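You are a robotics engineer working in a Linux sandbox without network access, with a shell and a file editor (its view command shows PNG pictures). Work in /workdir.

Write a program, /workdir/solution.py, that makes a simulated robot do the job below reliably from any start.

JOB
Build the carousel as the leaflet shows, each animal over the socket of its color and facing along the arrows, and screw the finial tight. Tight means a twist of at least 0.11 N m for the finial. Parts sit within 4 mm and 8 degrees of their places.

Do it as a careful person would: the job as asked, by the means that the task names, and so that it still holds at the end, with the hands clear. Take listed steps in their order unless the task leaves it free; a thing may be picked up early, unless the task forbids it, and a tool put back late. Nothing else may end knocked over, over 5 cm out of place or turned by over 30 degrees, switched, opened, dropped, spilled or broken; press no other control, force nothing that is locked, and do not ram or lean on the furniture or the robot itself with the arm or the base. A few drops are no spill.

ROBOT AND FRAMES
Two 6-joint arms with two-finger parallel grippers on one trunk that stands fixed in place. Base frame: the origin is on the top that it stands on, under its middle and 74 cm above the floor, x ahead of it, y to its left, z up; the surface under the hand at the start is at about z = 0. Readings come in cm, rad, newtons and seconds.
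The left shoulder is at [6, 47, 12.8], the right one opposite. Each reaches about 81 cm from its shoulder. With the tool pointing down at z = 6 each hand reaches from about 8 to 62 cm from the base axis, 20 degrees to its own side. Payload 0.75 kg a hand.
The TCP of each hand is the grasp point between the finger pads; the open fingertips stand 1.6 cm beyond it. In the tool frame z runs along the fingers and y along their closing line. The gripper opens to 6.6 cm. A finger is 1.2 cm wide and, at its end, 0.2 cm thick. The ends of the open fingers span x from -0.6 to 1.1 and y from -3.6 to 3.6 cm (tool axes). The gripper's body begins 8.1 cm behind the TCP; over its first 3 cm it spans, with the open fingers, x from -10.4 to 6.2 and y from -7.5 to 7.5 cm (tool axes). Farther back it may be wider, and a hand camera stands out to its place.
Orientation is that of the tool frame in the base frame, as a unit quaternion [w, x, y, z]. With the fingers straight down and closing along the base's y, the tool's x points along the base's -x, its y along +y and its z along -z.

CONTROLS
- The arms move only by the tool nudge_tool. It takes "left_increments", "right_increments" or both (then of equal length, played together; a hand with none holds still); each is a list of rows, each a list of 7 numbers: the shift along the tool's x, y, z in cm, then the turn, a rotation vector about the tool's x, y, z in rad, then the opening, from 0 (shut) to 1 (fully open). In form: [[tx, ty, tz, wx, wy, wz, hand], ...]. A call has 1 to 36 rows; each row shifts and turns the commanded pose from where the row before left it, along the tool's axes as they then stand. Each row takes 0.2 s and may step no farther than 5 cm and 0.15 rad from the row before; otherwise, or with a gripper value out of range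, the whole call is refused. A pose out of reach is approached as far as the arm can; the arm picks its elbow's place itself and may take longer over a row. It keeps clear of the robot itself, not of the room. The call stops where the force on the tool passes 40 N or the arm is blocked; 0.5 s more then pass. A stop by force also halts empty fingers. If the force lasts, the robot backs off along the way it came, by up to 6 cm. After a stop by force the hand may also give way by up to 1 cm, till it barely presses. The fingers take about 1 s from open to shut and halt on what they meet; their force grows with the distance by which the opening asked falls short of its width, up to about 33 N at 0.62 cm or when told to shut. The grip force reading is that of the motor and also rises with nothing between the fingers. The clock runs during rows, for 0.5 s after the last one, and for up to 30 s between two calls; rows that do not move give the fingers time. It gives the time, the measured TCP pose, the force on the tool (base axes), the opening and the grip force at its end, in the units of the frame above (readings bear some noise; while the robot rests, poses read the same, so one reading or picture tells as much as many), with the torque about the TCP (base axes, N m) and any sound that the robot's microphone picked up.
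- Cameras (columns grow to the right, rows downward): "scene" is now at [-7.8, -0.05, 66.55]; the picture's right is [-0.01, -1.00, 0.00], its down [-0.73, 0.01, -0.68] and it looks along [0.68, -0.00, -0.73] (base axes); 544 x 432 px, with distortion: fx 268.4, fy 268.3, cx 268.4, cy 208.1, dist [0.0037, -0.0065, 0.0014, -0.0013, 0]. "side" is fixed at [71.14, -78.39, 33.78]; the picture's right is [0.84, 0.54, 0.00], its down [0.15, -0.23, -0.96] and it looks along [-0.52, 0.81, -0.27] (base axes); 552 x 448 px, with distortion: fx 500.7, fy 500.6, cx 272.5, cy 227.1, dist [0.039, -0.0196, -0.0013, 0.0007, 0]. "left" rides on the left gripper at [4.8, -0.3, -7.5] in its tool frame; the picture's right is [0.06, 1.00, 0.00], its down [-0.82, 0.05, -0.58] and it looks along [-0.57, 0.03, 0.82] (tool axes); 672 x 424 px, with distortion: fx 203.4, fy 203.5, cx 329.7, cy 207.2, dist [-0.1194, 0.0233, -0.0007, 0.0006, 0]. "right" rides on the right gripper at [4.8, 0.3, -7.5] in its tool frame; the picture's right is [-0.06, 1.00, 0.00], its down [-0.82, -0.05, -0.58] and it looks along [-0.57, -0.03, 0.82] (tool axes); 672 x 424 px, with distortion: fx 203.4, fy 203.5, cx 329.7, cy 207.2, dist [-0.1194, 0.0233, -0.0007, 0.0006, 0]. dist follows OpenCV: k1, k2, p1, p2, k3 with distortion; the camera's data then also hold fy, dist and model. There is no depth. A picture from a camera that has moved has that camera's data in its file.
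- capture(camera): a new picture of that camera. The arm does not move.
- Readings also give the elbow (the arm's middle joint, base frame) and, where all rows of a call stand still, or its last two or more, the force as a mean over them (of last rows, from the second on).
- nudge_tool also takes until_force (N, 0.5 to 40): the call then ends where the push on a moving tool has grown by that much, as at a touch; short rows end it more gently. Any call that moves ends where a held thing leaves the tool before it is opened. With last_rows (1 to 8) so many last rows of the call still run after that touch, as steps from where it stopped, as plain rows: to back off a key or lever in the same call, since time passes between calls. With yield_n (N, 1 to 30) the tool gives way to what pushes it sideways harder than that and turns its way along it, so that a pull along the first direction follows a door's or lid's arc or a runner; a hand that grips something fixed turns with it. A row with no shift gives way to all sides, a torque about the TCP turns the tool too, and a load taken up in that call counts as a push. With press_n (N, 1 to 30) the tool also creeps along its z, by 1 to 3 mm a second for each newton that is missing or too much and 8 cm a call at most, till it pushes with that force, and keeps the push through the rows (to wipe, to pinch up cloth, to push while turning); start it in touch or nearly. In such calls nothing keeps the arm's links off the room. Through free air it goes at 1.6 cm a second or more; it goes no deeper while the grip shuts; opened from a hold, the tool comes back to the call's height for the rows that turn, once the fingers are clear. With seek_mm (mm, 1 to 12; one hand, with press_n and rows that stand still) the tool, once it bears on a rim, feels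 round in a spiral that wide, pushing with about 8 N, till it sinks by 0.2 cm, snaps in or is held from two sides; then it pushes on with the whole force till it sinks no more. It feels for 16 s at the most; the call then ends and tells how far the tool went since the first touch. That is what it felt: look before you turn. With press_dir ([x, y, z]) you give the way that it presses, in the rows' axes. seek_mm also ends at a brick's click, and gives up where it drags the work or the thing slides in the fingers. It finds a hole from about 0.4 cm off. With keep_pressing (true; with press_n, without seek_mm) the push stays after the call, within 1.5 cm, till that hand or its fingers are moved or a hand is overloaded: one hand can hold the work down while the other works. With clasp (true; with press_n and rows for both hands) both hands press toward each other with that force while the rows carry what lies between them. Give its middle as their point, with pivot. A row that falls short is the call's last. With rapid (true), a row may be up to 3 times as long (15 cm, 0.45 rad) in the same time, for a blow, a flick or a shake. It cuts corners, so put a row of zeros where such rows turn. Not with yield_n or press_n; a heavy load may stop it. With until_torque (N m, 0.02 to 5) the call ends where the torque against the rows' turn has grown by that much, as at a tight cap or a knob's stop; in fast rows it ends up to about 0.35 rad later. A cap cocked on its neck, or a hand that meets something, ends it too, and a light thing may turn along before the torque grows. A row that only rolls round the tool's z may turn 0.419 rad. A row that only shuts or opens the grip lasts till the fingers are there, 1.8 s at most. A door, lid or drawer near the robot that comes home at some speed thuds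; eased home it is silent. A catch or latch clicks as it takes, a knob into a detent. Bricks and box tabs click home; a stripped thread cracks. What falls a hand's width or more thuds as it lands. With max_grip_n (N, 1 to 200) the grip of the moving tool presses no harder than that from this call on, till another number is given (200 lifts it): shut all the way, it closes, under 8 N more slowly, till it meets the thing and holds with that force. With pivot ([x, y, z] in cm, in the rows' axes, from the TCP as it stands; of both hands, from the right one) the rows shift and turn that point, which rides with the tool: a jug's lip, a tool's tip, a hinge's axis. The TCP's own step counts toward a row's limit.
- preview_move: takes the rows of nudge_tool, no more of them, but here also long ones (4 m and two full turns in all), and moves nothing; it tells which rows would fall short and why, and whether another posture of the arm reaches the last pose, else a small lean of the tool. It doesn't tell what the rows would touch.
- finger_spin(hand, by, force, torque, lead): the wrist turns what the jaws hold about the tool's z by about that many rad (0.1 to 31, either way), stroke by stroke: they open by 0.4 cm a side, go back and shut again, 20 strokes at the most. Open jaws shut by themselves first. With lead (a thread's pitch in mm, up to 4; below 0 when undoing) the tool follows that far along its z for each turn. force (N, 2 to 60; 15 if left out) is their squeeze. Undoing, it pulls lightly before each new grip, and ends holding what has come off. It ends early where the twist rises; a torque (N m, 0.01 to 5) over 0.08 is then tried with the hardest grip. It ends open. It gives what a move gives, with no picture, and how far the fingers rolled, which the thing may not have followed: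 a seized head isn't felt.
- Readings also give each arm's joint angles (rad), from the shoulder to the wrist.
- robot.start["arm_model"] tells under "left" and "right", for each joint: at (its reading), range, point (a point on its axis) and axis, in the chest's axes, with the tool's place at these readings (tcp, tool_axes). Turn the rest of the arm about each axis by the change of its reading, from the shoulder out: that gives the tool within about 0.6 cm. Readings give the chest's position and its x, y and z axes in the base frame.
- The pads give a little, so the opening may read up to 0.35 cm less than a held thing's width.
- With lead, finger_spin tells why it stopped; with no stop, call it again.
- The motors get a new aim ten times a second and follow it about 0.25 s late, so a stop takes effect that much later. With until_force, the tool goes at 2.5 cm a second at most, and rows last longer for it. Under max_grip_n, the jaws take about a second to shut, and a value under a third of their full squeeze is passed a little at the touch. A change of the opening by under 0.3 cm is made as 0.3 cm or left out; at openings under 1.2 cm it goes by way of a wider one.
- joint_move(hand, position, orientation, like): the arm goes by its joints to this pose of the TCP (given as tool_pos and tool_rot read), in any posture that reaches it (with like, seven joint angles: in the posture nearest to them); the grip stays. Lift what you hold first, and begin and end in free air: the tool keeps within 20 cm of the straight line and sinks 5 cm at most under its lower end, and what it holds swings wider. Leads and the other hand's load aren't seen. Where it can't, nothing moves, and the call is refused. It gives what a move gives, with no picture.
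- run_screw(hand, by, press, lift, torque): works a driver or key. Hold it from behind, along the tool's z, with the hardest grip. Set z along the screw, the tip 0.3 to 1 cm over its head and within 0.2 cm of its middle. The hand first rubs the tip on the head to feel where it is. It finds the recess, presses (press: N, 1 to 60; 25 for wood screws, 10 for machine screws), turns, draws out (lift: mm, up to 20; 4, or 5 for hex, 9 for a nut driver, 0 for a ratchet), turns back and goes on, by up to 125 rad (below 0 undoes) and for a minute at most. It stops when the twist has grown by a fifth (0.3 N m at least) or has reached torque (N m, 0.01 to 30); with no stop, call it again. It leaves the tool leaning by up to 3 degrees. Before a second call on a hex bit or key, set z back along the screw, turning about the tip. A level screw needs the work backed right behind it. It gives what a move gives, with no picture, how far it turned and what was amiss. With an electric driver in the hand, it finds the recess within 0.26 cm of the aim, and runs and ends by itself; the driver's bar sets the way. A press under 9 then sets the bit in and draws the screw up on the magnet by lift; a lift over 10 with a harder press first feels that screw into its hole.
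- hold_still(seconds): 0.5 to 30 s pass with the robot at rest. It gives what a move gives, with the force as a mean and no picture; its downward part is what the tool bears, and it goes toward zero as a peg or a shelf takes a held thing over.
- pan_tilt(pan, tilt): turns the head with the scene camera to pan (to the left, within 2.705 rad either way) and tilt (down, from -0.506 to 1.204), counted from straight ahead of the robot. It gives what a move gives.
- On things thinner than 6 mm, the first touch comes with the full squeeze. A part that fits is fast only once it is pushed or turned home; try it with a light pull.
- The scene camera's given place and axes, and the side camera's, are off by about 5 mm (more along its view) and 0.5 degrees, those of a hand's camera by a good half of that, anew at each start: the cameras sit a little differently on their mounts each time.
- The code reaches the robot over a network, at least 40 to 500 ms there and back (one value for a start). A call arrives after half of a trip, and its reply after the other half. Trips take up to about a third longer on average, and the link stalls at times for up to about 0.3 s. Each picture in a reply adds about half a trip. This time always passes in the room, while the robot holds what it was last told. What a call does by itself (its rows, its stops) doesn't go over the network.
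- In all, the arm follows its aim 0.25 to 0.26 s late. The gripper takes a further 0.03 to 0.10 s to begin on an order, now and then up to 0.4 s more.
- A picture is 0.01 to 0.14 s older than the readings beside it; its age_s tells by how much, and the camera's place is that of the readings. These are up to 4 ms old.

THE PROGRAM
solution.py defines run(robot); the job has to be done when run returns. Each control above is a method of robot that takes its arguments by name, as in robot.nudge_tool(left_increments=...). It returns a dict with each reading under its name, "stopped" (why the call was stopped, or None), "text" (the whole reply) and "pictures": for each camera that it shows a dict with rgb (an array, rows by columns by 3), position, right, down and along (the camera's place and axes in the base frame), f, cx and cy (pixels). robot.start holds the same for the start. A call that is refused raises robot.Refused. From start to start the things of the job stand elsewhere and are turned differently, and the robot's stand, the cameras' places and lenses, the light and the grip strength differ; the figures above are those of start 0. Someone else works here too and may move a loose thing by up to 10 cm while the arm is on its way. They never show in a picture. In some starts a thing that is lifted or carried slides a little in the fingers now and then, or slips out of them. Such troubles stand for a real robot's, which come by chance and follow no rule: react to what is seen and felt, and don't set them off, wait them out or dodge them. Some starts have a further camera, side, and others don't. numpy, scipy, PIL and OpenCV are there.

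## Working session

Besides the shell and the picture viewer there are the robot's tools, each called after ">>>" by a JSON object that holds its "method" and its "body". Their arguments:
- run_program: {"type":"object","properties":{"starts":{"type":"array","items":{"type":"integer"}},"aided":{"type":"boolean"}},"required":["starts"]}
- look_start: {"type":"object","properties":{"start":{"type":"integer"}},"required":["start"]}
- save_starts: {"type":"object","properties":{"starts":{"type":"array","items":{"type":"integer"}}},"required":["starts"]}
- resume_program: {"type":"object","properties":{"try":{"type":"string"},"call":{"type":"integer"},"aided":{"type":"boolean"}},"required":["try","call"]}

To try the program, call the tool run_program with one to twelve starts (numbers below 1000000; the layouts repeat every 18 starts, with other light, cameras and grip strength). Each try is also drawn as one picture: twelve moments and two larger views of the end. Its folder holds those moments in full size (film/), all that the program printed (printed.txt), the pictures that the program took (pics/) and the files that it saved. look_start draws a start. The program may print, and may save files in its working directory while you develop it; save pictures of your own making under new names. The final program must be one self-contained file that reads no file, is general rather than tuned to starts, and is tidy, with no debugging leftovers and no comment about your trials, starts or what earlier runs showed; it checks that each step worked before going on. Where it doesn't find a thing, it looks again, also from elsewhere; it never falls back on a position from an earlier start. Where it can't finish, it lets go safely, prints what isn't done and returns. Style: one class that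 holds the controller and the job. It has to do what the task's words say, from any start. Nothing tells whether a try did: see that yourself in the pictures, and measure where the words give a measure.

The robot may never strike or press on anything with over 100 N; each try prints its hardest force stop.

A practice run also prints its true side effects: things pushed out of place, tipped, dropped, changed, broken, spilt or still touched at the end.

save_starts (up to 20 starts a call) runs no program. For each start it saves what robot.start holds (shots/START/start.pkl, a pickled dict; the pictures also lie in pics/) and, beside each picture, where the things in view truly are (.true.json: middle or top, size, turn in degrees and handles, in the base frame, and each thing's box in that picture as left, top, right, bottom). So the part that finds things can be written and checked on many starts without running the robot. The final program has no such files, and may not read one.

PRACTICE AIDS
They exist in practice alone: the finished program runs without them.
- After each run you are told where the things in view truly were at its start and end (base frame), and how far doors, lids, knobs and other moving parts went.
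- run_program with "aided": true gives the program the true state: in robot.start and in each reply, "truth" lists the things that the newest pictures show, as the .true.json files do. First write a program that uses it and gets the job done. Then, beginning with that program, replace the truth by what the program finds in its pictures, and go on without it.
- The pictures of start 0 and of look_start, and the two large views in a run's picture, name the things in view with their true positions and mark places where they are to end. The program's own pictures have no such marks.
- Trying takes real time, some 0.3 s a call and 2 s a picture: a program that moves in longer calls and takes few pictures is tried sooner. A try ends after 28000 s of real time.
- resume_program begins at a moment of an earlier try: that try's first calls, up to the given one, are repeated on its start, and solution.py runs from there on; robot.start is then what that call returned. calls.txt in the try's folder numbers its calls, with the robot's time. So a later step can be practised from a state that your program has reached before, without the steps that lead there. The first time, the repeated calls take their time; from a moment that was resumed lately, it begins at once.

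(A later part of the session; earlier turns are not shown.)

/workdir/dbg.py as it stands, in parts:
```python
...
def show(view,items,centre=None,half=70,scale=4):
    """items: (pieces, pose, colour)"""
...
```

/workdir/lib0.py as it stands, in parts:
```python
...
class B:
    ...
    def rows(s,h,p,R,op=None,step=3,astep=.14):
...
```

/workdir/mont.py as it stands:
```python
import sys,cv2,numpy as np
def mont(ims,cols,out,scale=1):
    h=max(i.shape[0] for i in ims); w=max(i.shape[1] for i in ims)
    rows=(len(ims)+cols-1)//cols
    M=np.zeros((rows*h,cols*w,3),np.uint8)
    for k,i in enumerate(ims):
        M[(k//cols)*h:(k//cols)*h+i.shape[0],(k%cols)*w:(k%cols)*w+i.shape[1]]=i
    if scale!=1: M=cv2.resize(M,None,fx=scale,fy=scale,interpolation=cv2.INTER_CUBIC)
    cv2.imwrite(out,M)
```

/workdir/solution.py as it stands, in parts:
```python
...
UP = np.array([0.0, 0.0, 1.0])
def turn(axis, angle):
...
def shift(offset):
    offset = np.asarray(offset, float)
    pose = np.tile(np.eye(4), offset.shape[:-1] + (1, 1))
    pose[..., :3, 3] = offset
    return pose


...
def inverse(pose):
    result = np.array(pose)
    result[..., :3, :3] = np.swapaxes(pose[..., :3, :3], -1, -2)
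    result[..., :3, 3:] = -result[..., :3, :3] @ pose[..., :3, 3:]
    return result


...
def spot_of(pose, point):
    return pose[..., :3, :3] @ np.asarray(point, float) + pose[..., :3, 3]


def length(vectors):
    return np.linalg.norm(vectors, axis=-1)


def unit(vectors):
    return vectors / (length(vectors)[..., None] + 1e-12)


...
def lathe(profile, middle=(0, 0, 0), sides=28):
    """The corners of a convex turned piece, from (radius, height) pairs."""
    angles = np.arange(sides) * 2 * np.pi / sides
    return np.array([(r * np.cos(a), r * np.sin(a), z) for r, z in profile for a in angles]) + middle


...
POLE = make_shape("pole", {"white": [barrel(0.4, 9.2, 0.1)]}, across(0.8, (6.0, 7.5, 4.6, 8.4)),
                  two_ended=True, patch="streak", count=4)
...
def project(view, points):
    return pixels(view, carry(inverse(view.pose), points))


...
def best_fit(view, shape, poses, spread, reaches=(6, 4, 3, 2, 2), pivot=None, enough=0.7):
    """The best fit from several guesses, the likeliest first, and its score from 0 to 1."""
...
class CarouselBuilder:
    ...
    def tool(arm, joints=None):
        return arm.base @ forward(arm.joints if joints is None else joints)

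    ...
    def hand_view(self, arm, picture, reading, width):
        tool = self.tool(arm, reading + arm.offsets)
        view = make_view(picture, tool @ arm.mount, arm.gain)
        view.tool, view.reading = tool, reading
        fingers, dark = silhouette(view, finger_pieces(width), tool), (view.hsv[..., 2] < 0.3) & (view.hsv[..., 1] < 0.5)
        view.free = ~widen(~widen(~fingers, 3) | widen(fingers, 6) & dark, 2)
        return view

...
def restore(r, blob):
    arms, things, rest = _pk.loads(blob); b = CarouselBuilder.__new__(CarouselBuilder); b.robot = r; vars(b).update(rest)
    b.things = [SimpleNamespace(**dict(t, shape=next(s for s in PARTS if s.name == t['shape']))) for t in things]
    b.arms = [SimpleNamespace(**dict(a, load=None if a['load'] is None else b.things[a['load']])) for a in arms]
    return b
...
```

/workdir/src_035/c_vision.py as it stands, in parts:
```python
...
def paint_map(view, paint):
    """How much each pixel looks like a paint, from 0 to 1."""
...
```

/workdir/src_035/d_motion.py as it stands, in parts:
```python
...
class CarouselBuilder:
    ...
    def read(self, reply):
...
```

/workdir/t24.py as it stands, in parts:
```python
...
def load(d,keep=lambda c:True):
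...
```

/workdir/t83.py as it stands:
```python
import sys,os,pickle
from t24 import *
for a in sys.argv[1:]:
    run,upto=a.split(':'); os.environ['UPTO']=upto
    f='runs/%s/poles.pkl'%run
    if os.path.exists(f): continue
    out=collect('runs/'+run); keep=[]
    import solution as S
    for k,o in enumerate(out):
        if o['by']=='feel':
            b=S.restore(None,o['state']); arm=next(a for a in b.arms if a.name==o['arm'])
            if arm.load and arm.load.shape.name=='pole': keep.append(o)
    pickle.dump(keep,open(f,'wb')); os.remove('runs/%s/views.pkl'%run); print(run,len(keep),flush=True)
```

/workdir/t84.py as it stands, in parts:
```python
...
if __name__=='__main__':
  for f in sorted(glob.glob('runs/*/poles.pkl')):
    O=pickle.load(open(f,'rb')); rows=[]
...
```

```bash
cd /workdir; cat > t86.py <<'E'
import sys,glob,pickle,builtins
import solution as S
from solution import *
from dbg import *
P=builtins.print
def turn_to_ends(view, pose, pivot):
    slides, angles = np.array(list(product(np.linspace(-1, 1, 41), np.linspace(-0.4, 0.4, 81)))).T
    poses = pivot @ turn(Y, angles) @ inverse(pivot) @ pose @ shift(np.outer(slides, UP))
    white = cv2.GaussianBlur(2 * view.rgb.min(2) - view.rgb.max(2), (0, 0), 0.8)
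    scores = -(slides / 1.5) ** 2 - (angles / 0.5) ** 2
    for side in (-1, 1):
        rays, axes = spot_of(poses, POLE.middle + side * (POLE.height / 2 - 0.08) * UP) - view.pose[:3, 3], side * poses[:, :3, 2]
        slant = np.sum(axes * unit(rays), 1, keepdims=True)
        reaches = POLE.radius * np.abs(slant) + np.outer(length(rays), (-0.008, 0.008))
        spots = view.pose[:3, 3] + rays[:, None] + reaches[..., None] * unit(axes - slant * unit(rays))[:, None]
        inner, outer = cv2.remap(white, np.float32(project(view, spots)), None, cv2.INTER_LINEAR).T
        scores += np.tanh(np.maximum(inner - outer, 0) / 0.2)
    return poses[scores.argmax()]
def feel(view,arm,hold):
    pads=view.tool@shift([0.35,0,1]); g=turn_to_ends(view,view.tool@hold,pads)
    pose,share=best_fit(view,POLE,[g],[0.15,0.05,0.1,0.01,0.04,0.01],(4,3,2,2),pads)
    return inverse(view.tool)@pose,share,inverse(view.tool)@g
ims=[]
for f in sorted(glob.glob('runs/*/poles.pkl')):
    O=pickle.load(open(f,'rb')); rows=[]
    for o in O:
        b=S.restore(None,o['state']); arm=next(a for a in b.arms if a.name==o['arm']); v=b.hand_view(arm,o['picture'],o['reading'],o['width'])
        if arm.share==1.0: hold=prior=arm.hold; rows.append([o['call'],[]])
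        before=hold; hold,sh,g=feel(v,arm,hold); d=(inverse(prior)@hold)[:3,3]*10; e=(inverse(prior)@g)[:3,3]*10
        rows[-1][1].append('%4.1f,%4.1f(%4.1f,%4.1f)/%2d'%(d[2],d[0],e[2],e[0],sh*100))
        if length(before[:3,3]-hold[:3,3])>0.15:
            pose=v.tool@hold; centre=project(v,[spot_of(pose,(0,0,6.5))])[0]
            im=show(v,[([lathe([(0.4,9.1)]),lathe([(0.4,0.1)])],pose,(0,255,0))],centre,52,2.5); cv2.putText(im,f.split('/')[1][-2:]+':'+str(o['call']),(5,20),0,.7,(0,255,255),2); ims.append(im)
    for r in rows: P(f.split('/')[1],r[0],' '.join(r[1]))
P(len(ims)); mont(ims[:35],7,'v/a.png')
E
timeout 550 python3 t86.py
```

```text
032_start36 228 -1.9,-0.5(-2.0,-0.6)/53 -0.8,-1.0(-0.4,-1.7)/80 -0.8,-0.7(-1.3,-1.6)/81  0.0, 0.6(-0.3, 0.4)/79
032_start36 255 -1.9,-0.6(-2.0,-0.6)/73 -1.4,-0.6(-1.9,-1.2)/90 -1.5,-0.6(-1.9,-1.2)/84 -0.7, 0.8(-1.0, 0.6)/83
032_start36 289 -0.7, 0.1(-1.0,-0.0)/77 -0.8,-0.1(-1.2, 0.1)/80 -1.0,-0.3(-1.3,-0.7)/83  0.3, 1.5( 0.0, 1.5)/74
032_start36 317 -6.2, 0.7(-6.5, 0.6)/48 -6.8, 1.1(-6.7, 1.4)/74 -7.1, 0.8(-6.8, 1.1)/73 -7.1, 0.8(-7.1, 0.8)/79
033_start66 231 -0.6, 0.5(-1.0, 0.0)/42 -1.7, 0.4(-1.6,-0.1)/77 -1.8, 0.1(-2.2,-0.2)/84 -1.9, 0.0(-2.3, 0.0)/83
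033_start66 286  2.3,-0.9( 2.5,-0.8)/90  2.5,-13.4( 2.7,-13.7)/54  2.3,-1.2( 2.1,-1.3)/85
033_start70 217  0.3, 0.1( 0.5,-0.0)/59  0.4, 0.1( 0.3, 0.1)/87  0.1, 0.1(-0.1, 0.1)/87  0.7, 1.8( 0.6, 1.3)/89
033_start70 250  0.8, 0.6( 0.5, 0.6)/73 -0.0,-0.4(-0.2, 0.0)/90  0.2, 0.7(-0.0, 0.2)/84  0.4, 1.9( 0.2, 1.9)/76
033_start70 285 -0.6, 0.1(-1.0, 0.6)/82 -0.2, 0.8(-0.6, 0.7)/80 -0.4,-0.1(-0.7, 0.2)/79  0.8, 1.8( 0.6, 1.7)/84
033_start70 308  0.6, 2.0( 0.6, 2.4)/76  0.7, 1.7( 0.6, 1.4)/79  0.8, 2.2( 0.7, 2.3)/90  1.9, 3.5( 1.9, 3.4)/78
035_start72 261 -0.8, 0.0(-0.5,-0.0)/42  0.5,-0.3( 0.2, 0.0)/81  0.0,-0.5(-0.0,-0.9)/85  0.0,-0.4( 0.0,-0.5)/83
035_start74 186 -0.3, 0.7(-0.5, 0.0)/78  0.3,-0.0( 0.2, 0.1)/88  0.6, 0.2( 0.3,-0.0)/89  1.6, 1.6( 1.6, 1.4)/93
035_start74 212 -0.5, 0.2(-1.0,-0.6)/66 -0.6, 0.7(-1.5,-0.4)/76 -0.8,-0.7(-1.1, 0.1)/76  0.4, 1.4( 0.2, 1.6)/81
035_start74 240  1.2, 0.6( 0.5, 0.0)/76  0.4,-0.4( 0.2, 0.0)/82  0.4,-0.3( 0.4,-0.4)/76  0.5,-0.9( 0.4,-0.9)/77  0.7,-1.1( 0.5,-0.9)/70  2.2, 0.8( 2.1, 0.8)/83
035_start74 322  0.1, 0.6( 0.0, 0.6)/71 -3.5,-6.8(-4.1,-7.1)/55 -0.3, 0.7(-0.9,-0.4)/81  0.9, 2.4( 0.2, 1.9)/87
035_start76 217 -1.6,-0.4(-1.5,-0.0)/84 -2.0,-0.6(-2.0,-1.0)/68 -1.9,-0.0(-2.0,-0.6)/83 -1.7, 0.9(-1.9, 0.6)/83
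035_start76 243 -2.2, 0.2(-2.5, 0.0)/71 -2.9, 0.0(-3.2,-0.4)/81 -3.7,-0.5(-3.9,-0.6)/74 -3.2, 0.9(-3.2, 0.8)/79
035_start76 287  0.6,-0.6( 0.5, 0.0)/84  0.8, 0.2( 1.1, 0.0)/74  0.9, 0.3( 0.8, 0.2)/95  1.3, 0.8( 1.5, 1.4)/74
035_start76 316  1.0, 1.3( 1.0, 0.6)/78 -0.5, 0.1(-0.5, 0.1)/72 -0.4, 0.7(-0.5, 0.1)/96
035_start77 188 -0.3, 0.3(-0.5, 0.0)/72 -1.0, 0.1(-0.8, 0.3)/80 -0.9,-0.3(-1.0, 0.1)/81 -0.7, 1.1(-0.9, 0.3)/88
035_start77 213  0.9, 2.4( 0.5, 0.6)/75 -2.0, 0.5(-2.1, 0.6)/87 -1.8, 0.8(-2.0, 0.5)/84 -1.2, 2.0(-1.3, 2.0)/74
035_start77 240  0.8, 1.7( 0.5, 1.2)/74  0.5, 1.7( 0.3, 1.8)/65 -0.3, 0.8(-0.5, 1.1)/63  0.5, 2.0( 0.3, 2.0)/81
035_start77 264  0.1, 0.7(-0.0, 0.6)/82 -0.7,-0.1(-0.8,-0.5)/77 -0.6, 0.3(-0.7, 0.5)/63  0.6,-8.0( 0.1,-8.0)/84  0.7,-7.5( 0.5,-7.4)/62  4.0,-16.9( 3.2,-16.5)/83
035_start77 371 -7.6,-2.1(-8.0,-1.7)/35 -6.4, 5.7(-6.4, 5.4)/16  4.2,-22.9( 3.9,-23.1)/22  7.1,-17.3( 7.3,-17.4)/55
035_start78 193  0.0,-0.1( 0.0,-0.0)/81  1.3,-0.6( 1.5,-1.2)/55  0.2,-0.4(-0.2,-1.2)/71  1.2, 0.6( 1.2, 0.8)/69
035_start78 213  0.6, 1.0( 0.5, 0.7)/91  0.1, 0.4( 0.1, 0.3)/96  0.1, 1.0( 0.1, 0.4)/88 -0.3, 0.8(-0.4, 0.3)/98 -0.3, 1.3(-0.3, 0.8)/86 -0.8, 0.9(-0.8, 0.6)/98 -0.7, 1.3(-0.8, 0.9)/86 -0.6, 2.5(-0.7, 2.1)/79
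035_start78 320 -0.3,-0.2(-0.5,-0.0)/80 -0.1,-0.1(-0.3, 0.4)/86  0.0,-0.7(-0.1,-0.1)/78
035_start80 225  0.7, 0.9(-0.0, 0.0)/70 -0.9, 0.1(-0.7,-0.2)/79 -1.5, 0.0(-1.4,-0.4)/75 -0.9, 1.5(-1.0, 1.2)/83
035_start80 255 -0.3, 2.0(-1.0, 0.0)/63 -2.3,-0.3(-2.9,-0.4)/78 -2.3, 0.0(-2.8,-0.3)/83 -1.7, 1.3(-1.7, 1.2)/80
035_start80 299  2.1,-0.2( 2.0,-0.6)/92  2.1, 1.4( 2.1,-0.2)/89  0.8,-0.4( 0.7, 0.1)/81  1.3, 1.2( 1.2, 0.9)/78
035_start80 333  0.7, 0.4( 0.5, 0.6)/85  0.6, 0.4( 0.2, 0.4)/86  0.4, 0.9( 0.1, 0.4)/81
035_start81 252  0.8, 0.2( 0.5,-0.6)/85 -0.4,-0.3(-0.7,-0.5)/78 -0.8,-0.5(-0.9,-0.9)/86  0.2, 1.5( 0.2, 1.3)/86
035_start81 290 -0.0, 0.9(-0.5,-0.6)/69 -1.1,-0.1(-1.5,-0.3)/83 -1.1,-0.3(-1.5,-0.7)/78  0.1, 1.8(-0.1, 1.5)/86
035_start81 337 -1.5, 1.4(-2.0, 0.0)/56 -1.7, 1.0(-2.5, 1.4)/71 -1.6, 0.6(-2.3, 0.4)/68 -0.4, 2.3(-1.0, 2.3)/74
035_start81 374  1.0,-0.1( 0.5, 0.6)/69  0.8,-0.4( 0.5,-0.1)/81  0.6,-0.2( 0.3,-0.4)/77  1.9, 1.9( 1.6, 1.5)/86
035_start83 232 -2.1,-0.7(-2.5,-0.6)/85 -2.4,-1.3(-2.6,-1.3)/72 -2.2,-1.1(-2.4,-1.3)/78 -1.1, 0.7(-1.2, 0.7)/83
035_start83 280 -2.5, 0.0(-2.5,-0.0)/84 -3.9,-0.1(-4.0, 0.0)/42 -2.8,-0.0(-2.9,-0.1)/83 -2.4, 1.0(-2.4, 1.5)/83
035_start83 313 -2.1, 0.2(-2.5,-0.6)/63 -2.5,-0.5(-3.1,-0.4)/62 -2.3,-0.7(-2.5,-0.5)/81 -0.4, 1.4(-0.8, 1.6)/76
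035_start83 335 -1.9,-0.2(-2.5,-0.6)/70 -2.3,-0.5(-2.4,-0.2)/79 -2.6,-0.4(-2.8,-0.5)/76 -2.0, 1.1(-2.1, 0.8)/83
035_start85 244 -1.2,-0.0(-1.5, 0.0)/85 -0.7,-0.3(-0.7, 1.2)/84 -0.5,-0.3(-0.7,-0.3)/82  0.5, 1.3( 0.5, 1.5)/73
035_start85 281 -1.2, 0.1(-1.5, 0.0)/79 -2.2,-1.4(-2.2,-0.5)/89 -1.9,-0.6(-2.2,-0.2)/79 -1.1, 1.3(-1.4, 1.3)/88
035_start85 313 -0.3, 0.4(-0.5,-0.0)/75 -1.2,-0.1(-1.3, 0.4)/73 -1.3, 0.4(-1.2, 0.5)/74 -1.2, 1.4(-1.3, 1.1)/79
035_start87 238 -0.0, 0.0(-0.0,-0.0)/55  0.1, 0.1(-0.0, 0.0)/71 -0.4, 0.3(-0.4, 0.1)/86  0.1, 2.1( 0.1, 1.5)/78
035_start87 276 -0.4, 0.6(-1.0,-0.6)/69 -1.1,-0.3(-1.5,-0.6)/85 -0.8, 0.0(-1.0, 0.3)/84  0.8, 2.0( 0.8, 2.4)/77
035_start87 309 -0.1, 0.9(-0.5, 0.6)/75 -0.5, 0.4(-1.1, 0.9)/79 -0.0, 0.5(-0.5, 0.4)/83  1.0, 2.0( 1.0, 1.7)/73
035_start87 332 -0.2, 0.0( 0.0, 0.6)/76  0.2, 0.1(-0.2, 0.0)/73 -0.0, 0.5(-0.3,-0.5)/76  0.6, 1.9( 0.5, 1.7)/74
035_start89 182 -0.4, 0.3(-0.5, 0.0)/51 -0.6, 0.1(-0.9,-0.3)/71 -0.7, 0.4(-1.1, 0.1)/82 -0.9, 0.2(-1.2, 0.4)/78
035_start89 231 -2.8,-1.3(-4.0,-0.5)/76 -2.7,-1.0(-3.3,-1.3)/54 -1.9,-1.2(-2.7,-1.0)/82 -0.9, 0.3(-1.4,-0.2)/84
035_start89 273 -2.2, 0.4(-2.5,-0.6)/65 -3.5,-0.6(-4.2,-0.8)/62 -3.5,-0.5(-4.0,-0.7)/73 -2.4, 1.1(-3.0, 0.7)/66
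035_start89 307 -0.6, 0.7(-1.0, 0.6)/80 -1.2, 0.7(-1.1, 0.7)/71 -1.2, 0.4(-1.7, 0.7)/77 -0.6, 1.7(-0.7, 1.6)/79
66
```

View /workdir/v/a.png

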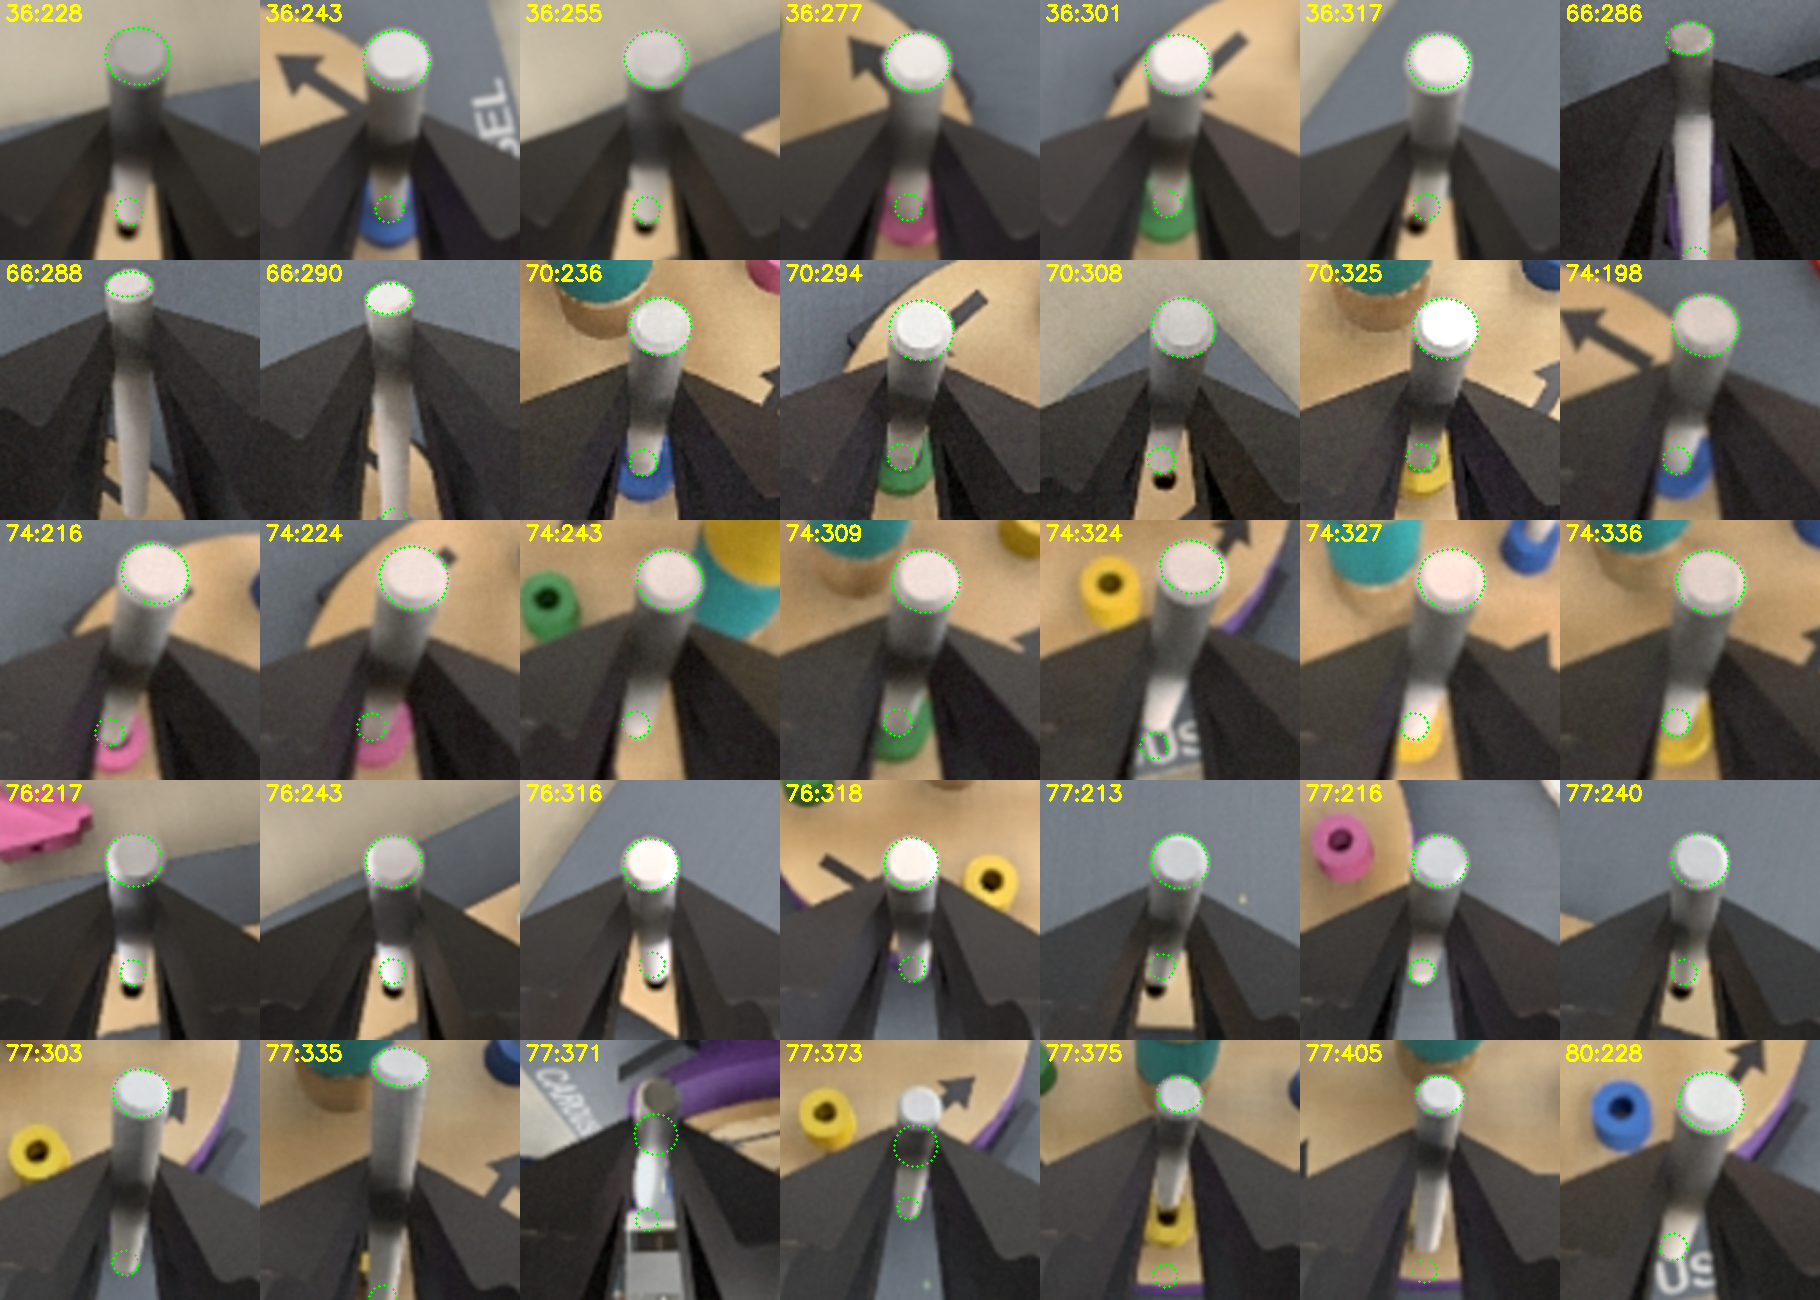

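```bash
cd /workdir; python3 - <<'E'
s=open('t86.py').read()
a=s.index('def turn_to_ends'); b=s.index('def feel')
s=s[:a]+'''def slide_to_ends(view, pose, pivot):
    """Slides a held pole along its length and turns it about the pads until both its ends lie where the white ends."""
    slides, angles = np.array(list(product(np.linspace(-1.4, 1.4, 57), np.linspace(-0.4, 0.4, 81)))).T
    poses = pivot @ turn(Y, angles) @ inverse(pivot) @ pose @ shift(np.outer(slides, UP))
    white = cv2.GaussianBlur((2 * view.rgb.min(2) - view.rgb.max(2)) * paint_map(view, "white"), (0, 0), 0.8)
    scores = -0.25 * (np.abs(slides) > 0.01) - (slides / 2) ** 2 - np.abs(angles) * 1.5
    for side in (-1, 1):
        rays, axes = spot_of(poses, POLE.middle + side * (POLE.height / 2 - 0.08) * UP) - view.pose[:3, 3], side * poses[:, :3, 2]
        slant = np.sum(axes * unit(rays), 1, keepdims=True)
        reaches = POLE.radius * np.abs(slant) + np.outer(length(rays), (-0.01, 0.01))
        spots = view.pose[:3, 3] + rays[:, None] + reaches[..., None] * unit(axes - slant * unit(rays))[:, None]
        inner, outer = cv2.remap(white, np.float32(project(view, spots)), None, cv2.INTER_LINEAR).T
        scores += np.tanh(np.maximum(inner - outer, 0) / 0.2)
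    return poses[scores.argmax()]
'''+s[b:].replace('turn_to_ends','slide_to_ends')
open('t86.py','w').write(s)
E
timeout 550 python3 t86.py | sed 's/([^)]*)//g'
```

```text
032_start36 228 -0.2,-0.7/58 -0.5,-1.1/82 -0.2,-0.8/84  0.3, 0.7/80
032_start36 255 -1.9,-0.0/71 -1.5,-0.5/90 -1.2,-0.3/85 -0.8, 0.9/84
032_start36 289 -0.0, 0.0/77  0.1,-0.2/82  0.2,-0.5/84  0.7, 1.4/75
032_start36 317 -5.8, 0.9/49 -6.0, 0.7/73 -6.2, 0.7/73 -6.1, 0.7/81
033_start66 231 -0.0, 0.4/46 -0.0, 0.2/75  0.1,-0.1/90  0.2,-0.3/85
033_start66 286  2.3,-0.9/90  2.3,-1.2/86  2.4,-1.3/85
033_start70 217 -0.0,-0.1/53  0.1, 0.1/87  0.1, 0.1/87  0.4, 1.9/90
033_start70 250  0.4, 0.7/73  0.3,-0.1/89  0.5, 0.6/85  0.6, 1.8/76
033_start70 285 -0.0, 0.1/85  0.3, 0.7/84  0.3,-0.2/81  0.7, 1.8/84
033_start70 308  0.2, 2.1/78  0.4, 1.8/79  0.7, 2.3/88  2.9, 3.9/75
035_start72 261 -0.4,-0.0/42  0.2,-0.4/82  0.1,-0.5/85  0.1,-0.4/82
035_start74 186  0.1, 0.8/76  0.3, 0.0/88  0.6, 0.2/90  1.0, 1.7/93
035_start74 212  0.4, 0.4/70  0.7, 1.2/80  0.4,-0.4/85  0.6, 0.8/84
035_start74 240  0.9, 0.6/73  0.7,-0.4/82  0.7,-0.4/76  0.8,-0.9/77  0.9,-1.1/71  1.4, 0.9/79
035_start74 322  0.0, 0.3/71 -3.5,-7.1/55  0.1, 0.7/85  1.0, 2.5/87
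035_start76 217 -0.3,-0.4/83 -0.3,-0.9/64 -0.2,-0.3/87 -0.1, 0.8/79
035_start76 243 -2.2, 0.2/71 -2.2,-0.8/85 -2.1,-0.7/75 -2.0, 0.7/82
035_start76 287  0.2,-0.3/84  0.1, 0.3/75  0.2, 0.1/96  0.4, 1.6/73
035_start76 316  0.2, 1.2/77 -0.1, 0.0/84  0.1, 0.6/95
035_start77 188 -0.0, 0.2/74 -0.3,-0.1/75 -0.3,-0.4/82 -0.1, 1.0/88
035_start77 213  0.4, 1.5/79 -0.0, 0.2/83  0.0, 0.4/85  0.1, 1.7/76
035_start77 240  0.2, 0.9/67  0.4, 1.3/68  0.6, 0.7/66  1.0, 2.0/81
035_start77 264  0.1, 0.7/82  0.2,-0.2/80  0.7, 2.4/62  1.2,-8.0/86  1.4,-7.5/63  4.3,-16.8/82
035_start77 371 -8.2,-1.1/26 -8.0, 5.3/ 8 -8.0, 5.7/54 -8.2,-5.7/74
035_start78 193  0.0,-0.1/81  0.0,-0.6/63  0.3,-0.3/72  0.7, 1.1/68
035_start78 213  0.2, 1.1/92  0.1, 0.4/96  0.1, 1.1/88  0.1, 0.7/98  0.1, 1.2/87 -0.0, 0.7/98  0.1, 1.3/86  0.1, 2.4/78
035_start78 320  0.2, 0.4/83  0.3,-0.2/87  0.4,-0.7/82
035_start80 225  0.7, 0.7/69  0.2, 0.0/78  0.3,-0.1/79  0.4, 1.3/86
035_start80 255  0.4, 2.0/65 -1.7,-0.4/82 -1.3,-0.1/87 -1.1, 1.2/79
035_start80 299  0.7,-0.2/89  0.8, 1.1/88  0.7,-0.4/78  0.9, 1.2/81
035_start80 333  0.5, 0.3/83  0.6, 0.4/86  0.8, 1.2/78
035_start81 252  0.5, 0.3/83  0.4,-0.4/79  0.3,-0.6/85  0.5, 1.4/86
035_start81 290  0.4, 1.1/68 -1.1,-0.5/81 -0.8,-0.3/83 -0.4, 1.8/83
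035_start81 337  0.1, 1.7/60  0.3, 0.4/77  0.7, 0.2/78  1.3, 1.9/80
035_start81 374  0.5,-0.1/68  0.7,-0.3/79  0.9,-0.2/78  3.5, 1.9/86
035_start83 232 -0.1,-0.5/79 -0.2,-1.6/82 -0.1,-1.3/81  0.2, 0.4/82
035_start83 280 -2.5, 0.0/84 -2.7,-0.3/41 -2.5,-0.1/82 -2.4, 1.0/84
035_start83 313 -1.7, 0.2/62 -1.4, 0.0/66 -1.2,-0.7/84 -0.5, 1.4/77
035_start83 335 -1.5, 0.1/75 -1.5,-0.6/83 -1.4,-0.5/78 -1.1, 1.1/87
035_start85 244  0.0, 0.2/90 -0.0,-0.5/85  0.1,-0.4/85  0.3, 1.3/72
035_start85 281 -0.1, 0.2/78 -0.3,-0.9/84 -0.1,-0.3/82  0.2, 1.0/89
035_start85 313  0.1, 0.8/72 -0.3,-0.1/75 -0.3, 0.2/73 -0.1, 1.2/86
035_start87 238 -0.0, 0.0/55  0.1, 0.1/71  0.0, 0.2/84  0.1, 2.1/78
035_start87 276  0.3, 1.1/72 -1.1,-0.3/85 -0.8, 0.0/83 -0.3, 2.4/79
035_start87 309  0.2, 0.6/74  0.4, 0.2/82  0.7, 0.2/86  1.0, 2.0/73
035_start87 332 -0.2, 0.0/76  0.2, 0.1/73  0.4, 0.7/77  2.1, 2.0/72
035_start89 182 -0.1,-0.3/54  0.1,-0.0/73  0.3, 0.2/83  0.5,-0.1/86
035_start89 231 -2.4,-1.3/79 -1.8,-1.1/58 -1.4,-1.3/85 -0.8, 0.3/84
035_start89 273 -2.2, 0.4/65 -1.8,-0.8/69 -1.4,-0.8/81 -0.5, 0.8/77
035_start89 307  0.2, 0.8/83  0.2, 0.6/70  0.3, 0.1/87  0.5, 1.4/83
51
```

View /workdir/v/a.png

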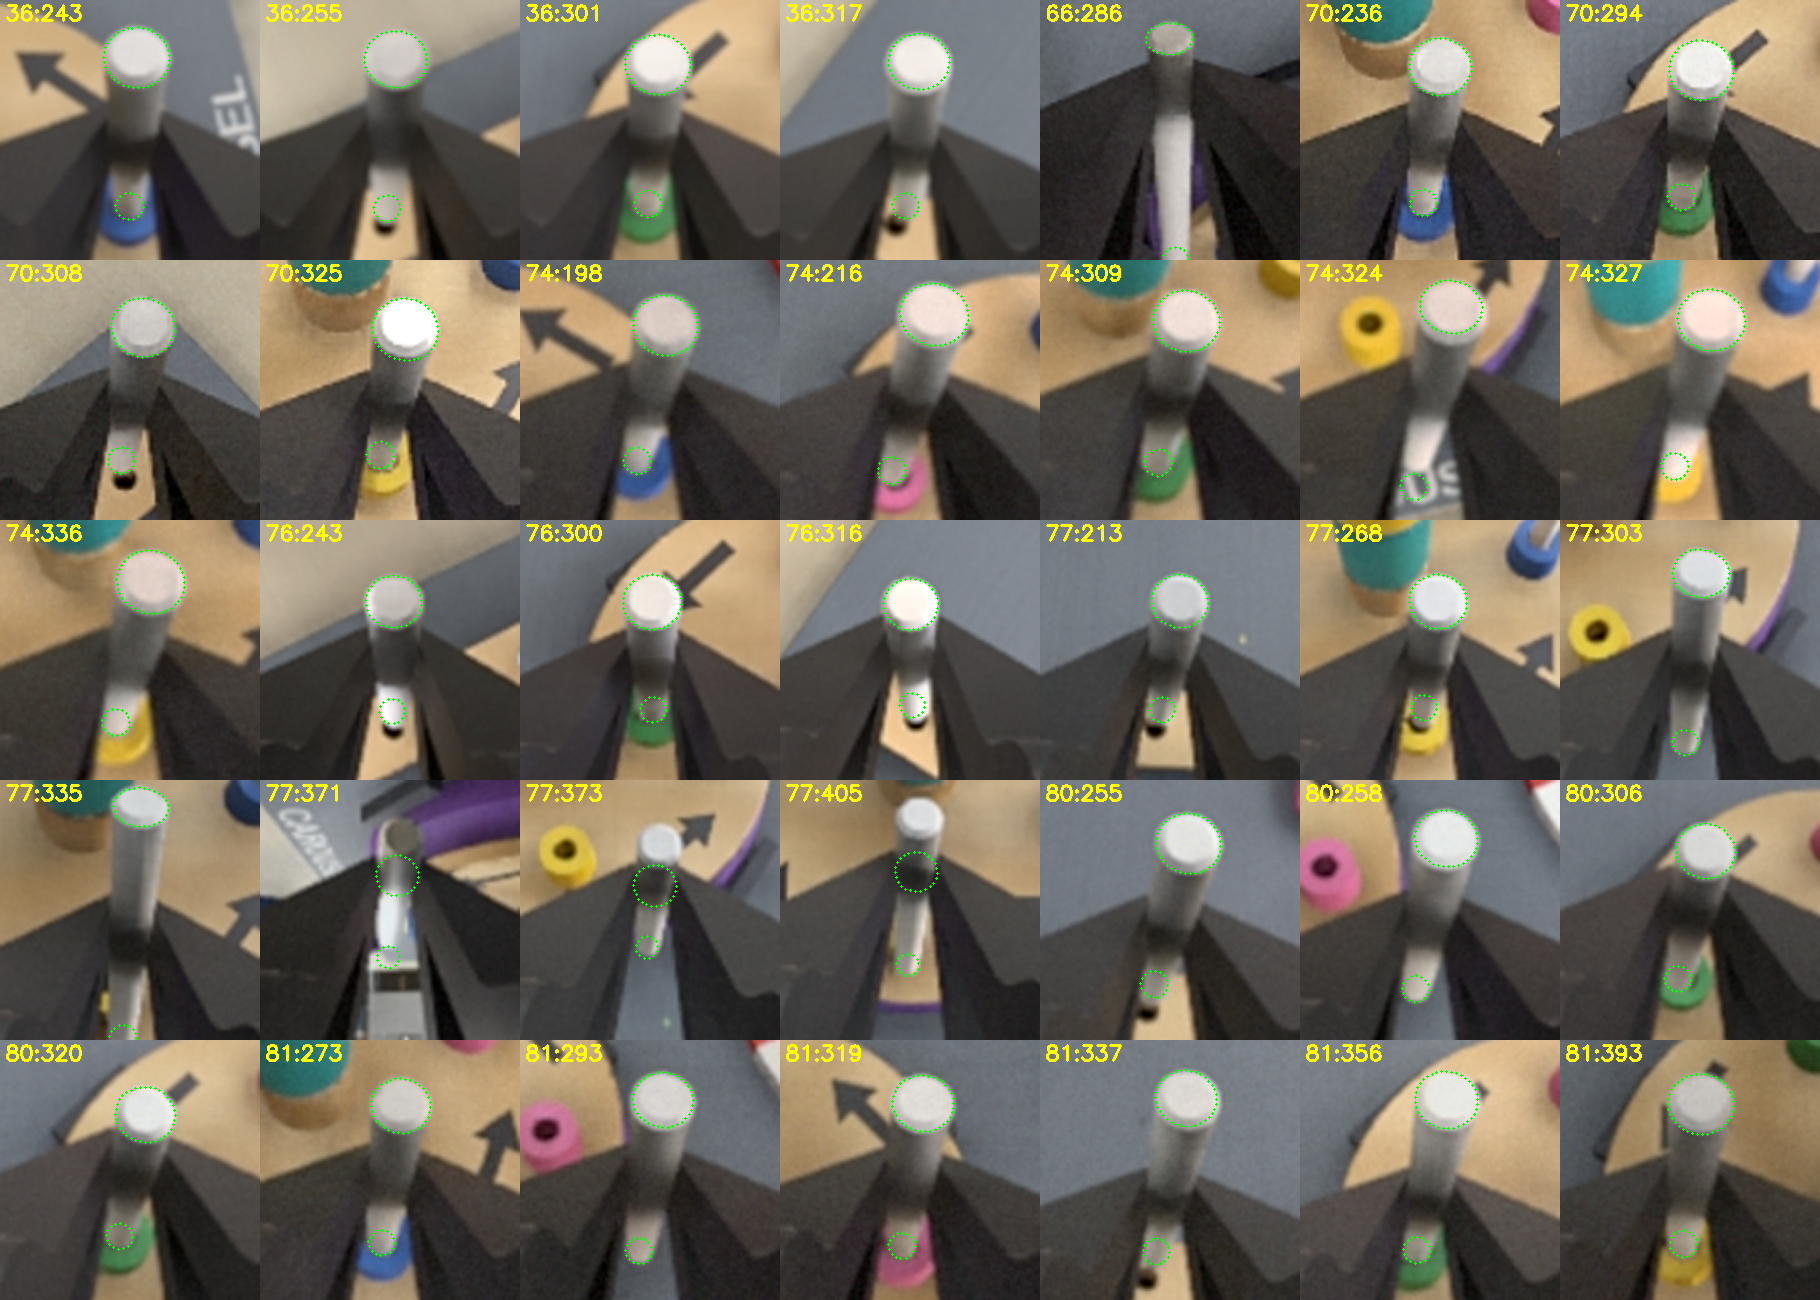

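```bash
cd /workdir; sed -i 's|(slides / 2) \*\* 2 - np.abs(angles) \* 1.5|0.15 * np.abs(slides) - 1.5 * np.abs(angles)|; s|np.linspace(-1.4, 1.4, 57)|np.linspace(-1.8, 1.8, 73)|' t86.py; timeout 550 python3 t86.py | sed 's/([^)]*)//g' | awk '{f=0; n=split($0,a,/[ ,\/]+/); for(i=3;i<=n;i+=3) if (a[i]>2.6||a[i]<-2.6||a[i+1]>3||a[i+1]<-3) f=1; if(f) print}'; ls runs | grep -c 03[235]_
```

```text
032_start36 317 -5.8, 0.9/49 -6.0, 0.7/73 -6.2, 0.7/73 -6.1, 0.7/81
033_start70 308  0.2, 2.1/78  0.4, 1.8/79  0.7, 2.3/88  2.9, 3.9/75
035_start74 322  0.0, 0.3/71 -3.5,-7.1/55  0.4, 0.7/86  1.2, 2.4/88
035_start77 264  0.1, 0.7/82  0.2,-0.2/80  0.7, 2.4/62  1.2,-8.0/86  1.4,-7.5/63  4.3,-16.8/82
035_start77 371 -8.6,-1.1/25  9.5, 2.6/58  9.4, 2.9/72  9.1,-7.6/72
035_start81 374  0.5,-0.1/68  0.7,-0.3/79  0.9,-0.2/78  3.5, 1.9/86
035_start83 280 -2.5, 0.0/84 -2.7,-0.3/41 -2.5,-0.1/82 -2.4, 1.0/84
36
```

```bash
cd /workdir; (timeout 560 python3 t83.py 033_start60:1010 035_start86:450 033_start54:400 033_start55:400 033_start57:400 033_start61:400 033_start63:400  > o1.txt 2>&1 &
timeout 560 python3 t83.py 033_start64:400 033_start67:400 033_start68:400 033_start69:400 032_start38:400 032_start39:400 032_start40:400 032_start41:400 032_start42:400 > o2.txt 2>&1; wait); cat o1.txt o2.txt; sed -n '/pole .* call 3[0-9][0-9]/,$p' runs/035_start81/trace.txt | grep -v "feel\|mouth\|platform \[" | sed -n 1,75p | cut -c1-200
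```

```text
033_start60 26
035_start86 21
033_start54 18
033_start55 16
033_start57 16
033_start61 18
033_start63 16
033_start64 15
033_start67 18
033_start68 18
033_start69 16
032_start38 16
032_start39 16
032_start40 16
032_start41 16
032_start42 18
-- pole green call 323 t 568.4
 sweep 324
 plan left cost 1.0 w 0.8 tilt 45 at [6.5 36.5 1.2] lean 0 
  anchor 325  
-- pole green call 337 t 590.0
  enter True [-1.1 1.8 -6.1] [-1.3 1.9 -8.2] [-1.4 1.2 -3.5] [-1.6 4.2 -10.6]
  release 357 [5.88 -0.39 4.54] F [3 -0 6]
  verify pole [0.8 -0.2 0.3 0.6 0.1 0.3] sh 0.67 cov [0.63 0.80]
-- pole yellow call 360 t 622.9
 sweep 361
 plan left cost 0.9 w 0.8 tilt 45 at [12.5 36.5 1.2] lean 0 
-- pole yellow call 374 t 639.5
  enter True [1.6 -4.0 0.4] [-0.2 -0.5 -5.8] [-0.6 -0.3 -10.6]
  release 394 [0.61 5.56 5.08] F [1 -9 -2]
  verify pole [-0.2 -0.1 -0.7 -0.0 -0.1 -0.1] sh 0.69 cov [0.52 0.88]
-- short bead yellow call 397 t 677.6
 sweep 398
 examine 403 short bead -> short bead [-14.4 -9.5 0.0] lean 0
 examine 409 short bead -> None [10.7 -29.8 1.2] lean 0
 examine 415 short bead -> None [15.8 -26.6 1.2] lean 0
 examine 419 short bead -> short bead [11.4 -33.5 1.3] lean 0
 examine 423 long bead -> long bead [-11.9 -5.3 1.3] lean 0
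 plan left cost 2.7 w 1.9 tilt 15 at [-14.4 -9.5 0.0] lean 0 
-- short bead yellow call 432 t 745.2
  enter False [-0.7 1.1 -9.8] [0.3 0.1 -12.6]
Setback: the short bead does not go in
-- short bead yellow call 449 t 767.3
  enter True [-0.4 -1.7 -6.2] [-0.5 -1.3 -10.8]
  release 467 [1.10 5.15 7.27] F [1 0 13]
  verify short bead [0.0 -0.0 0.0 0.0 0.0 0.0] sh 0.00 cov [0.21 0.00]
  verify short bead [0.0 -0.0 0.0 0.0 0.0 0.0] sh 0.00 cov [0.70 0.00]
  verify short bead [0.0 0.0 0.0 0.0 0.0 0.0] sh 0.00 cov [0.70 0.00]
 examine 478 short bead -> short bead [4.1 3.1 4.7] lean 0
Setback: the short bead does not show in its place
-- short bead yellow call 479 t 816.0
 sweep 480
 examine 486 snail -> None [4.4 -0.2 1.2] lean 0
 plan left cost 3.4 w 1.9 tilt 22 at [4.1 3.1 4.7] lean 0 
Setback: the short bead is no longer where it was
-- short bead yellow call 489 t 834.2
 sweep 490
 examine 495 short bead -> short bead [2.9 4.2 4.8] lean 0
 examine 503 snail -> None [4.3 -0.4 1.2] lean 0
 plan left cost 3.3 w 1.9 tilt 38 at [2.9 4.2 4.8] lean 0 
-- short bead yellow call 513 t 880.1
  enter True [0.1 1.1 -4.0] [0.1 1.1 -8.9]
  release 526 [-0.67 5.59 6.14] F [2 -1 4]
  verify short bead [1.1 0.0 -0.2 0.0 -0.0 0.3] sh 0.96 cov [0.41 0.74]
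-- short bead pink call 529 t 901.9
 sweep 530
 examine 535 canopy -> canopy [9.0 -22.1 1.4] lean 0
 examine 539 long bead -> long bead [12.1 -40.6 1.2] lean 0
 examine 543 crown ring -> crown ring [16.8 -39.9 1.3] lean 0
 plan right cost 2.2 w 1.9 tilt 15 at [11.4 -33.5 1.3] lean 0 
-- short bead pink call 550 t 937.1
  enter False [-0.8 -1.1 -2.2] [-0.0 -0.7 -2.1] [-0.7 -1.1 -2.0] [1.6 2.1 -2.0] [0.0 0.1 -2.5]
Setback: the short bead does not go in
-- short bead pink call 583 t 996.1
  enter False [0.5 1.3 -2.3] [-0.1 1.1 -2.7] [-1.2 0.6 -4.3] [-1.8 2.0 -5.7] [-1.7 -0.0 -5.9] [-1.6 1.0 -6.8] [-0.6 -0.6 -4.4] [-0.9 -0.4 -6.9] [-0.9 0.3 -6.4] [0.2 2.0 -8.1]
Setback: the short bead does not go in
-- short bead pink call 625 t 1067.2
  verify pole [-0.0 0.1 -0.2 -0.2 0.1 0.1] sh 0.14 cov [0.73 0.81]
  verify pole [-0.0 -0.0 -0.0 0.0 0.0 -0.0] sh 0.04 cov [0.72 0.81]
  anchor 635  
 examine 639 pole -> None [0.7 -5.9 4.6] lean 0
Setback: the pole does not show in its place
-- pole pink call 642 t 1100.2
  anchor 643  
  release 648 [-19.06 -13.99 0.02] F [2 0 12]
 examine 654 short bead -> short bead [-19.3 -14.1 -0.0] lean 0
-- pole pink call 654 t 1122.8
 sweep 655
 examine 662 pole -> None [17.4 38.0 1.6] lean 90
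 sweep 665
 examine 669 pole -> pole [7.7 -6.3 1.7] lean 90
```

```bash
cd /workdir; sed -i 's|length(before\[:3,3\]-hold\[:3,3\])>0.15|length(before[:3,3]-hold[:3,3])>0.33|' t86.py; timeout 550 python3 t86.py | sed 's/([^)]*)//g' | awk '{f=0; n=split($0,a,/[ ,\/]+/); for(i=3;i<=n;i+=3) if (a[i]>3||a[i]<-3||a[i+1]>3.2||a[i+1]<-3.2) f=1; if(f) print}'
```

```text
032_start36 317 -5.8, 0.9/49 -6.0, 0.7/73 -6.2, 0.7/73 -6.1, 0.7/81
032_start39 303 -5.7, 0.2/83 -6.0, 0.5/67 -6.3, 0.3/81 -6.3, 1.5/79
032_start41 304  0.3, 0.9/79  0.4, 1.3/86  0.7, 2.9/71  1.0, 3.4/80
033_start57 271 -3.0, 0.8/74 -3.3, 0.5/80 -3.5, 0.5/77 -3.1, 2.0/78
033_start60 907  3.1,-0.7/70  3.1,-0.6/72  3.2,-0.7/80  3.2,-0.6/71
033_start70 308  0.2, 2.1/78  0.4, 1.8/79  0.7, 2.3/88  2.9, 3.9/75
035_start74 322  0.0, 0.3/71 -3.5,-7.1/55  0.4, 0.7/86  1.2, 2.4/88
035_start77 264  0.1, 0.7/82  0.2,-0.2/80  0.7, 2.4/62  1.2,-8.0/86  1.4,-7.5/63  4.3,-16.8/82
035_start77 371 -8.6,-1.1/25  9.5, 2.6/58  9.4, 2.9/72  9.1,-7.6/72
035_start81 374  0.5,-0.1/68  0.7,-0.3/79  0.9,-0.2/78  3.5, 1.9/86
```

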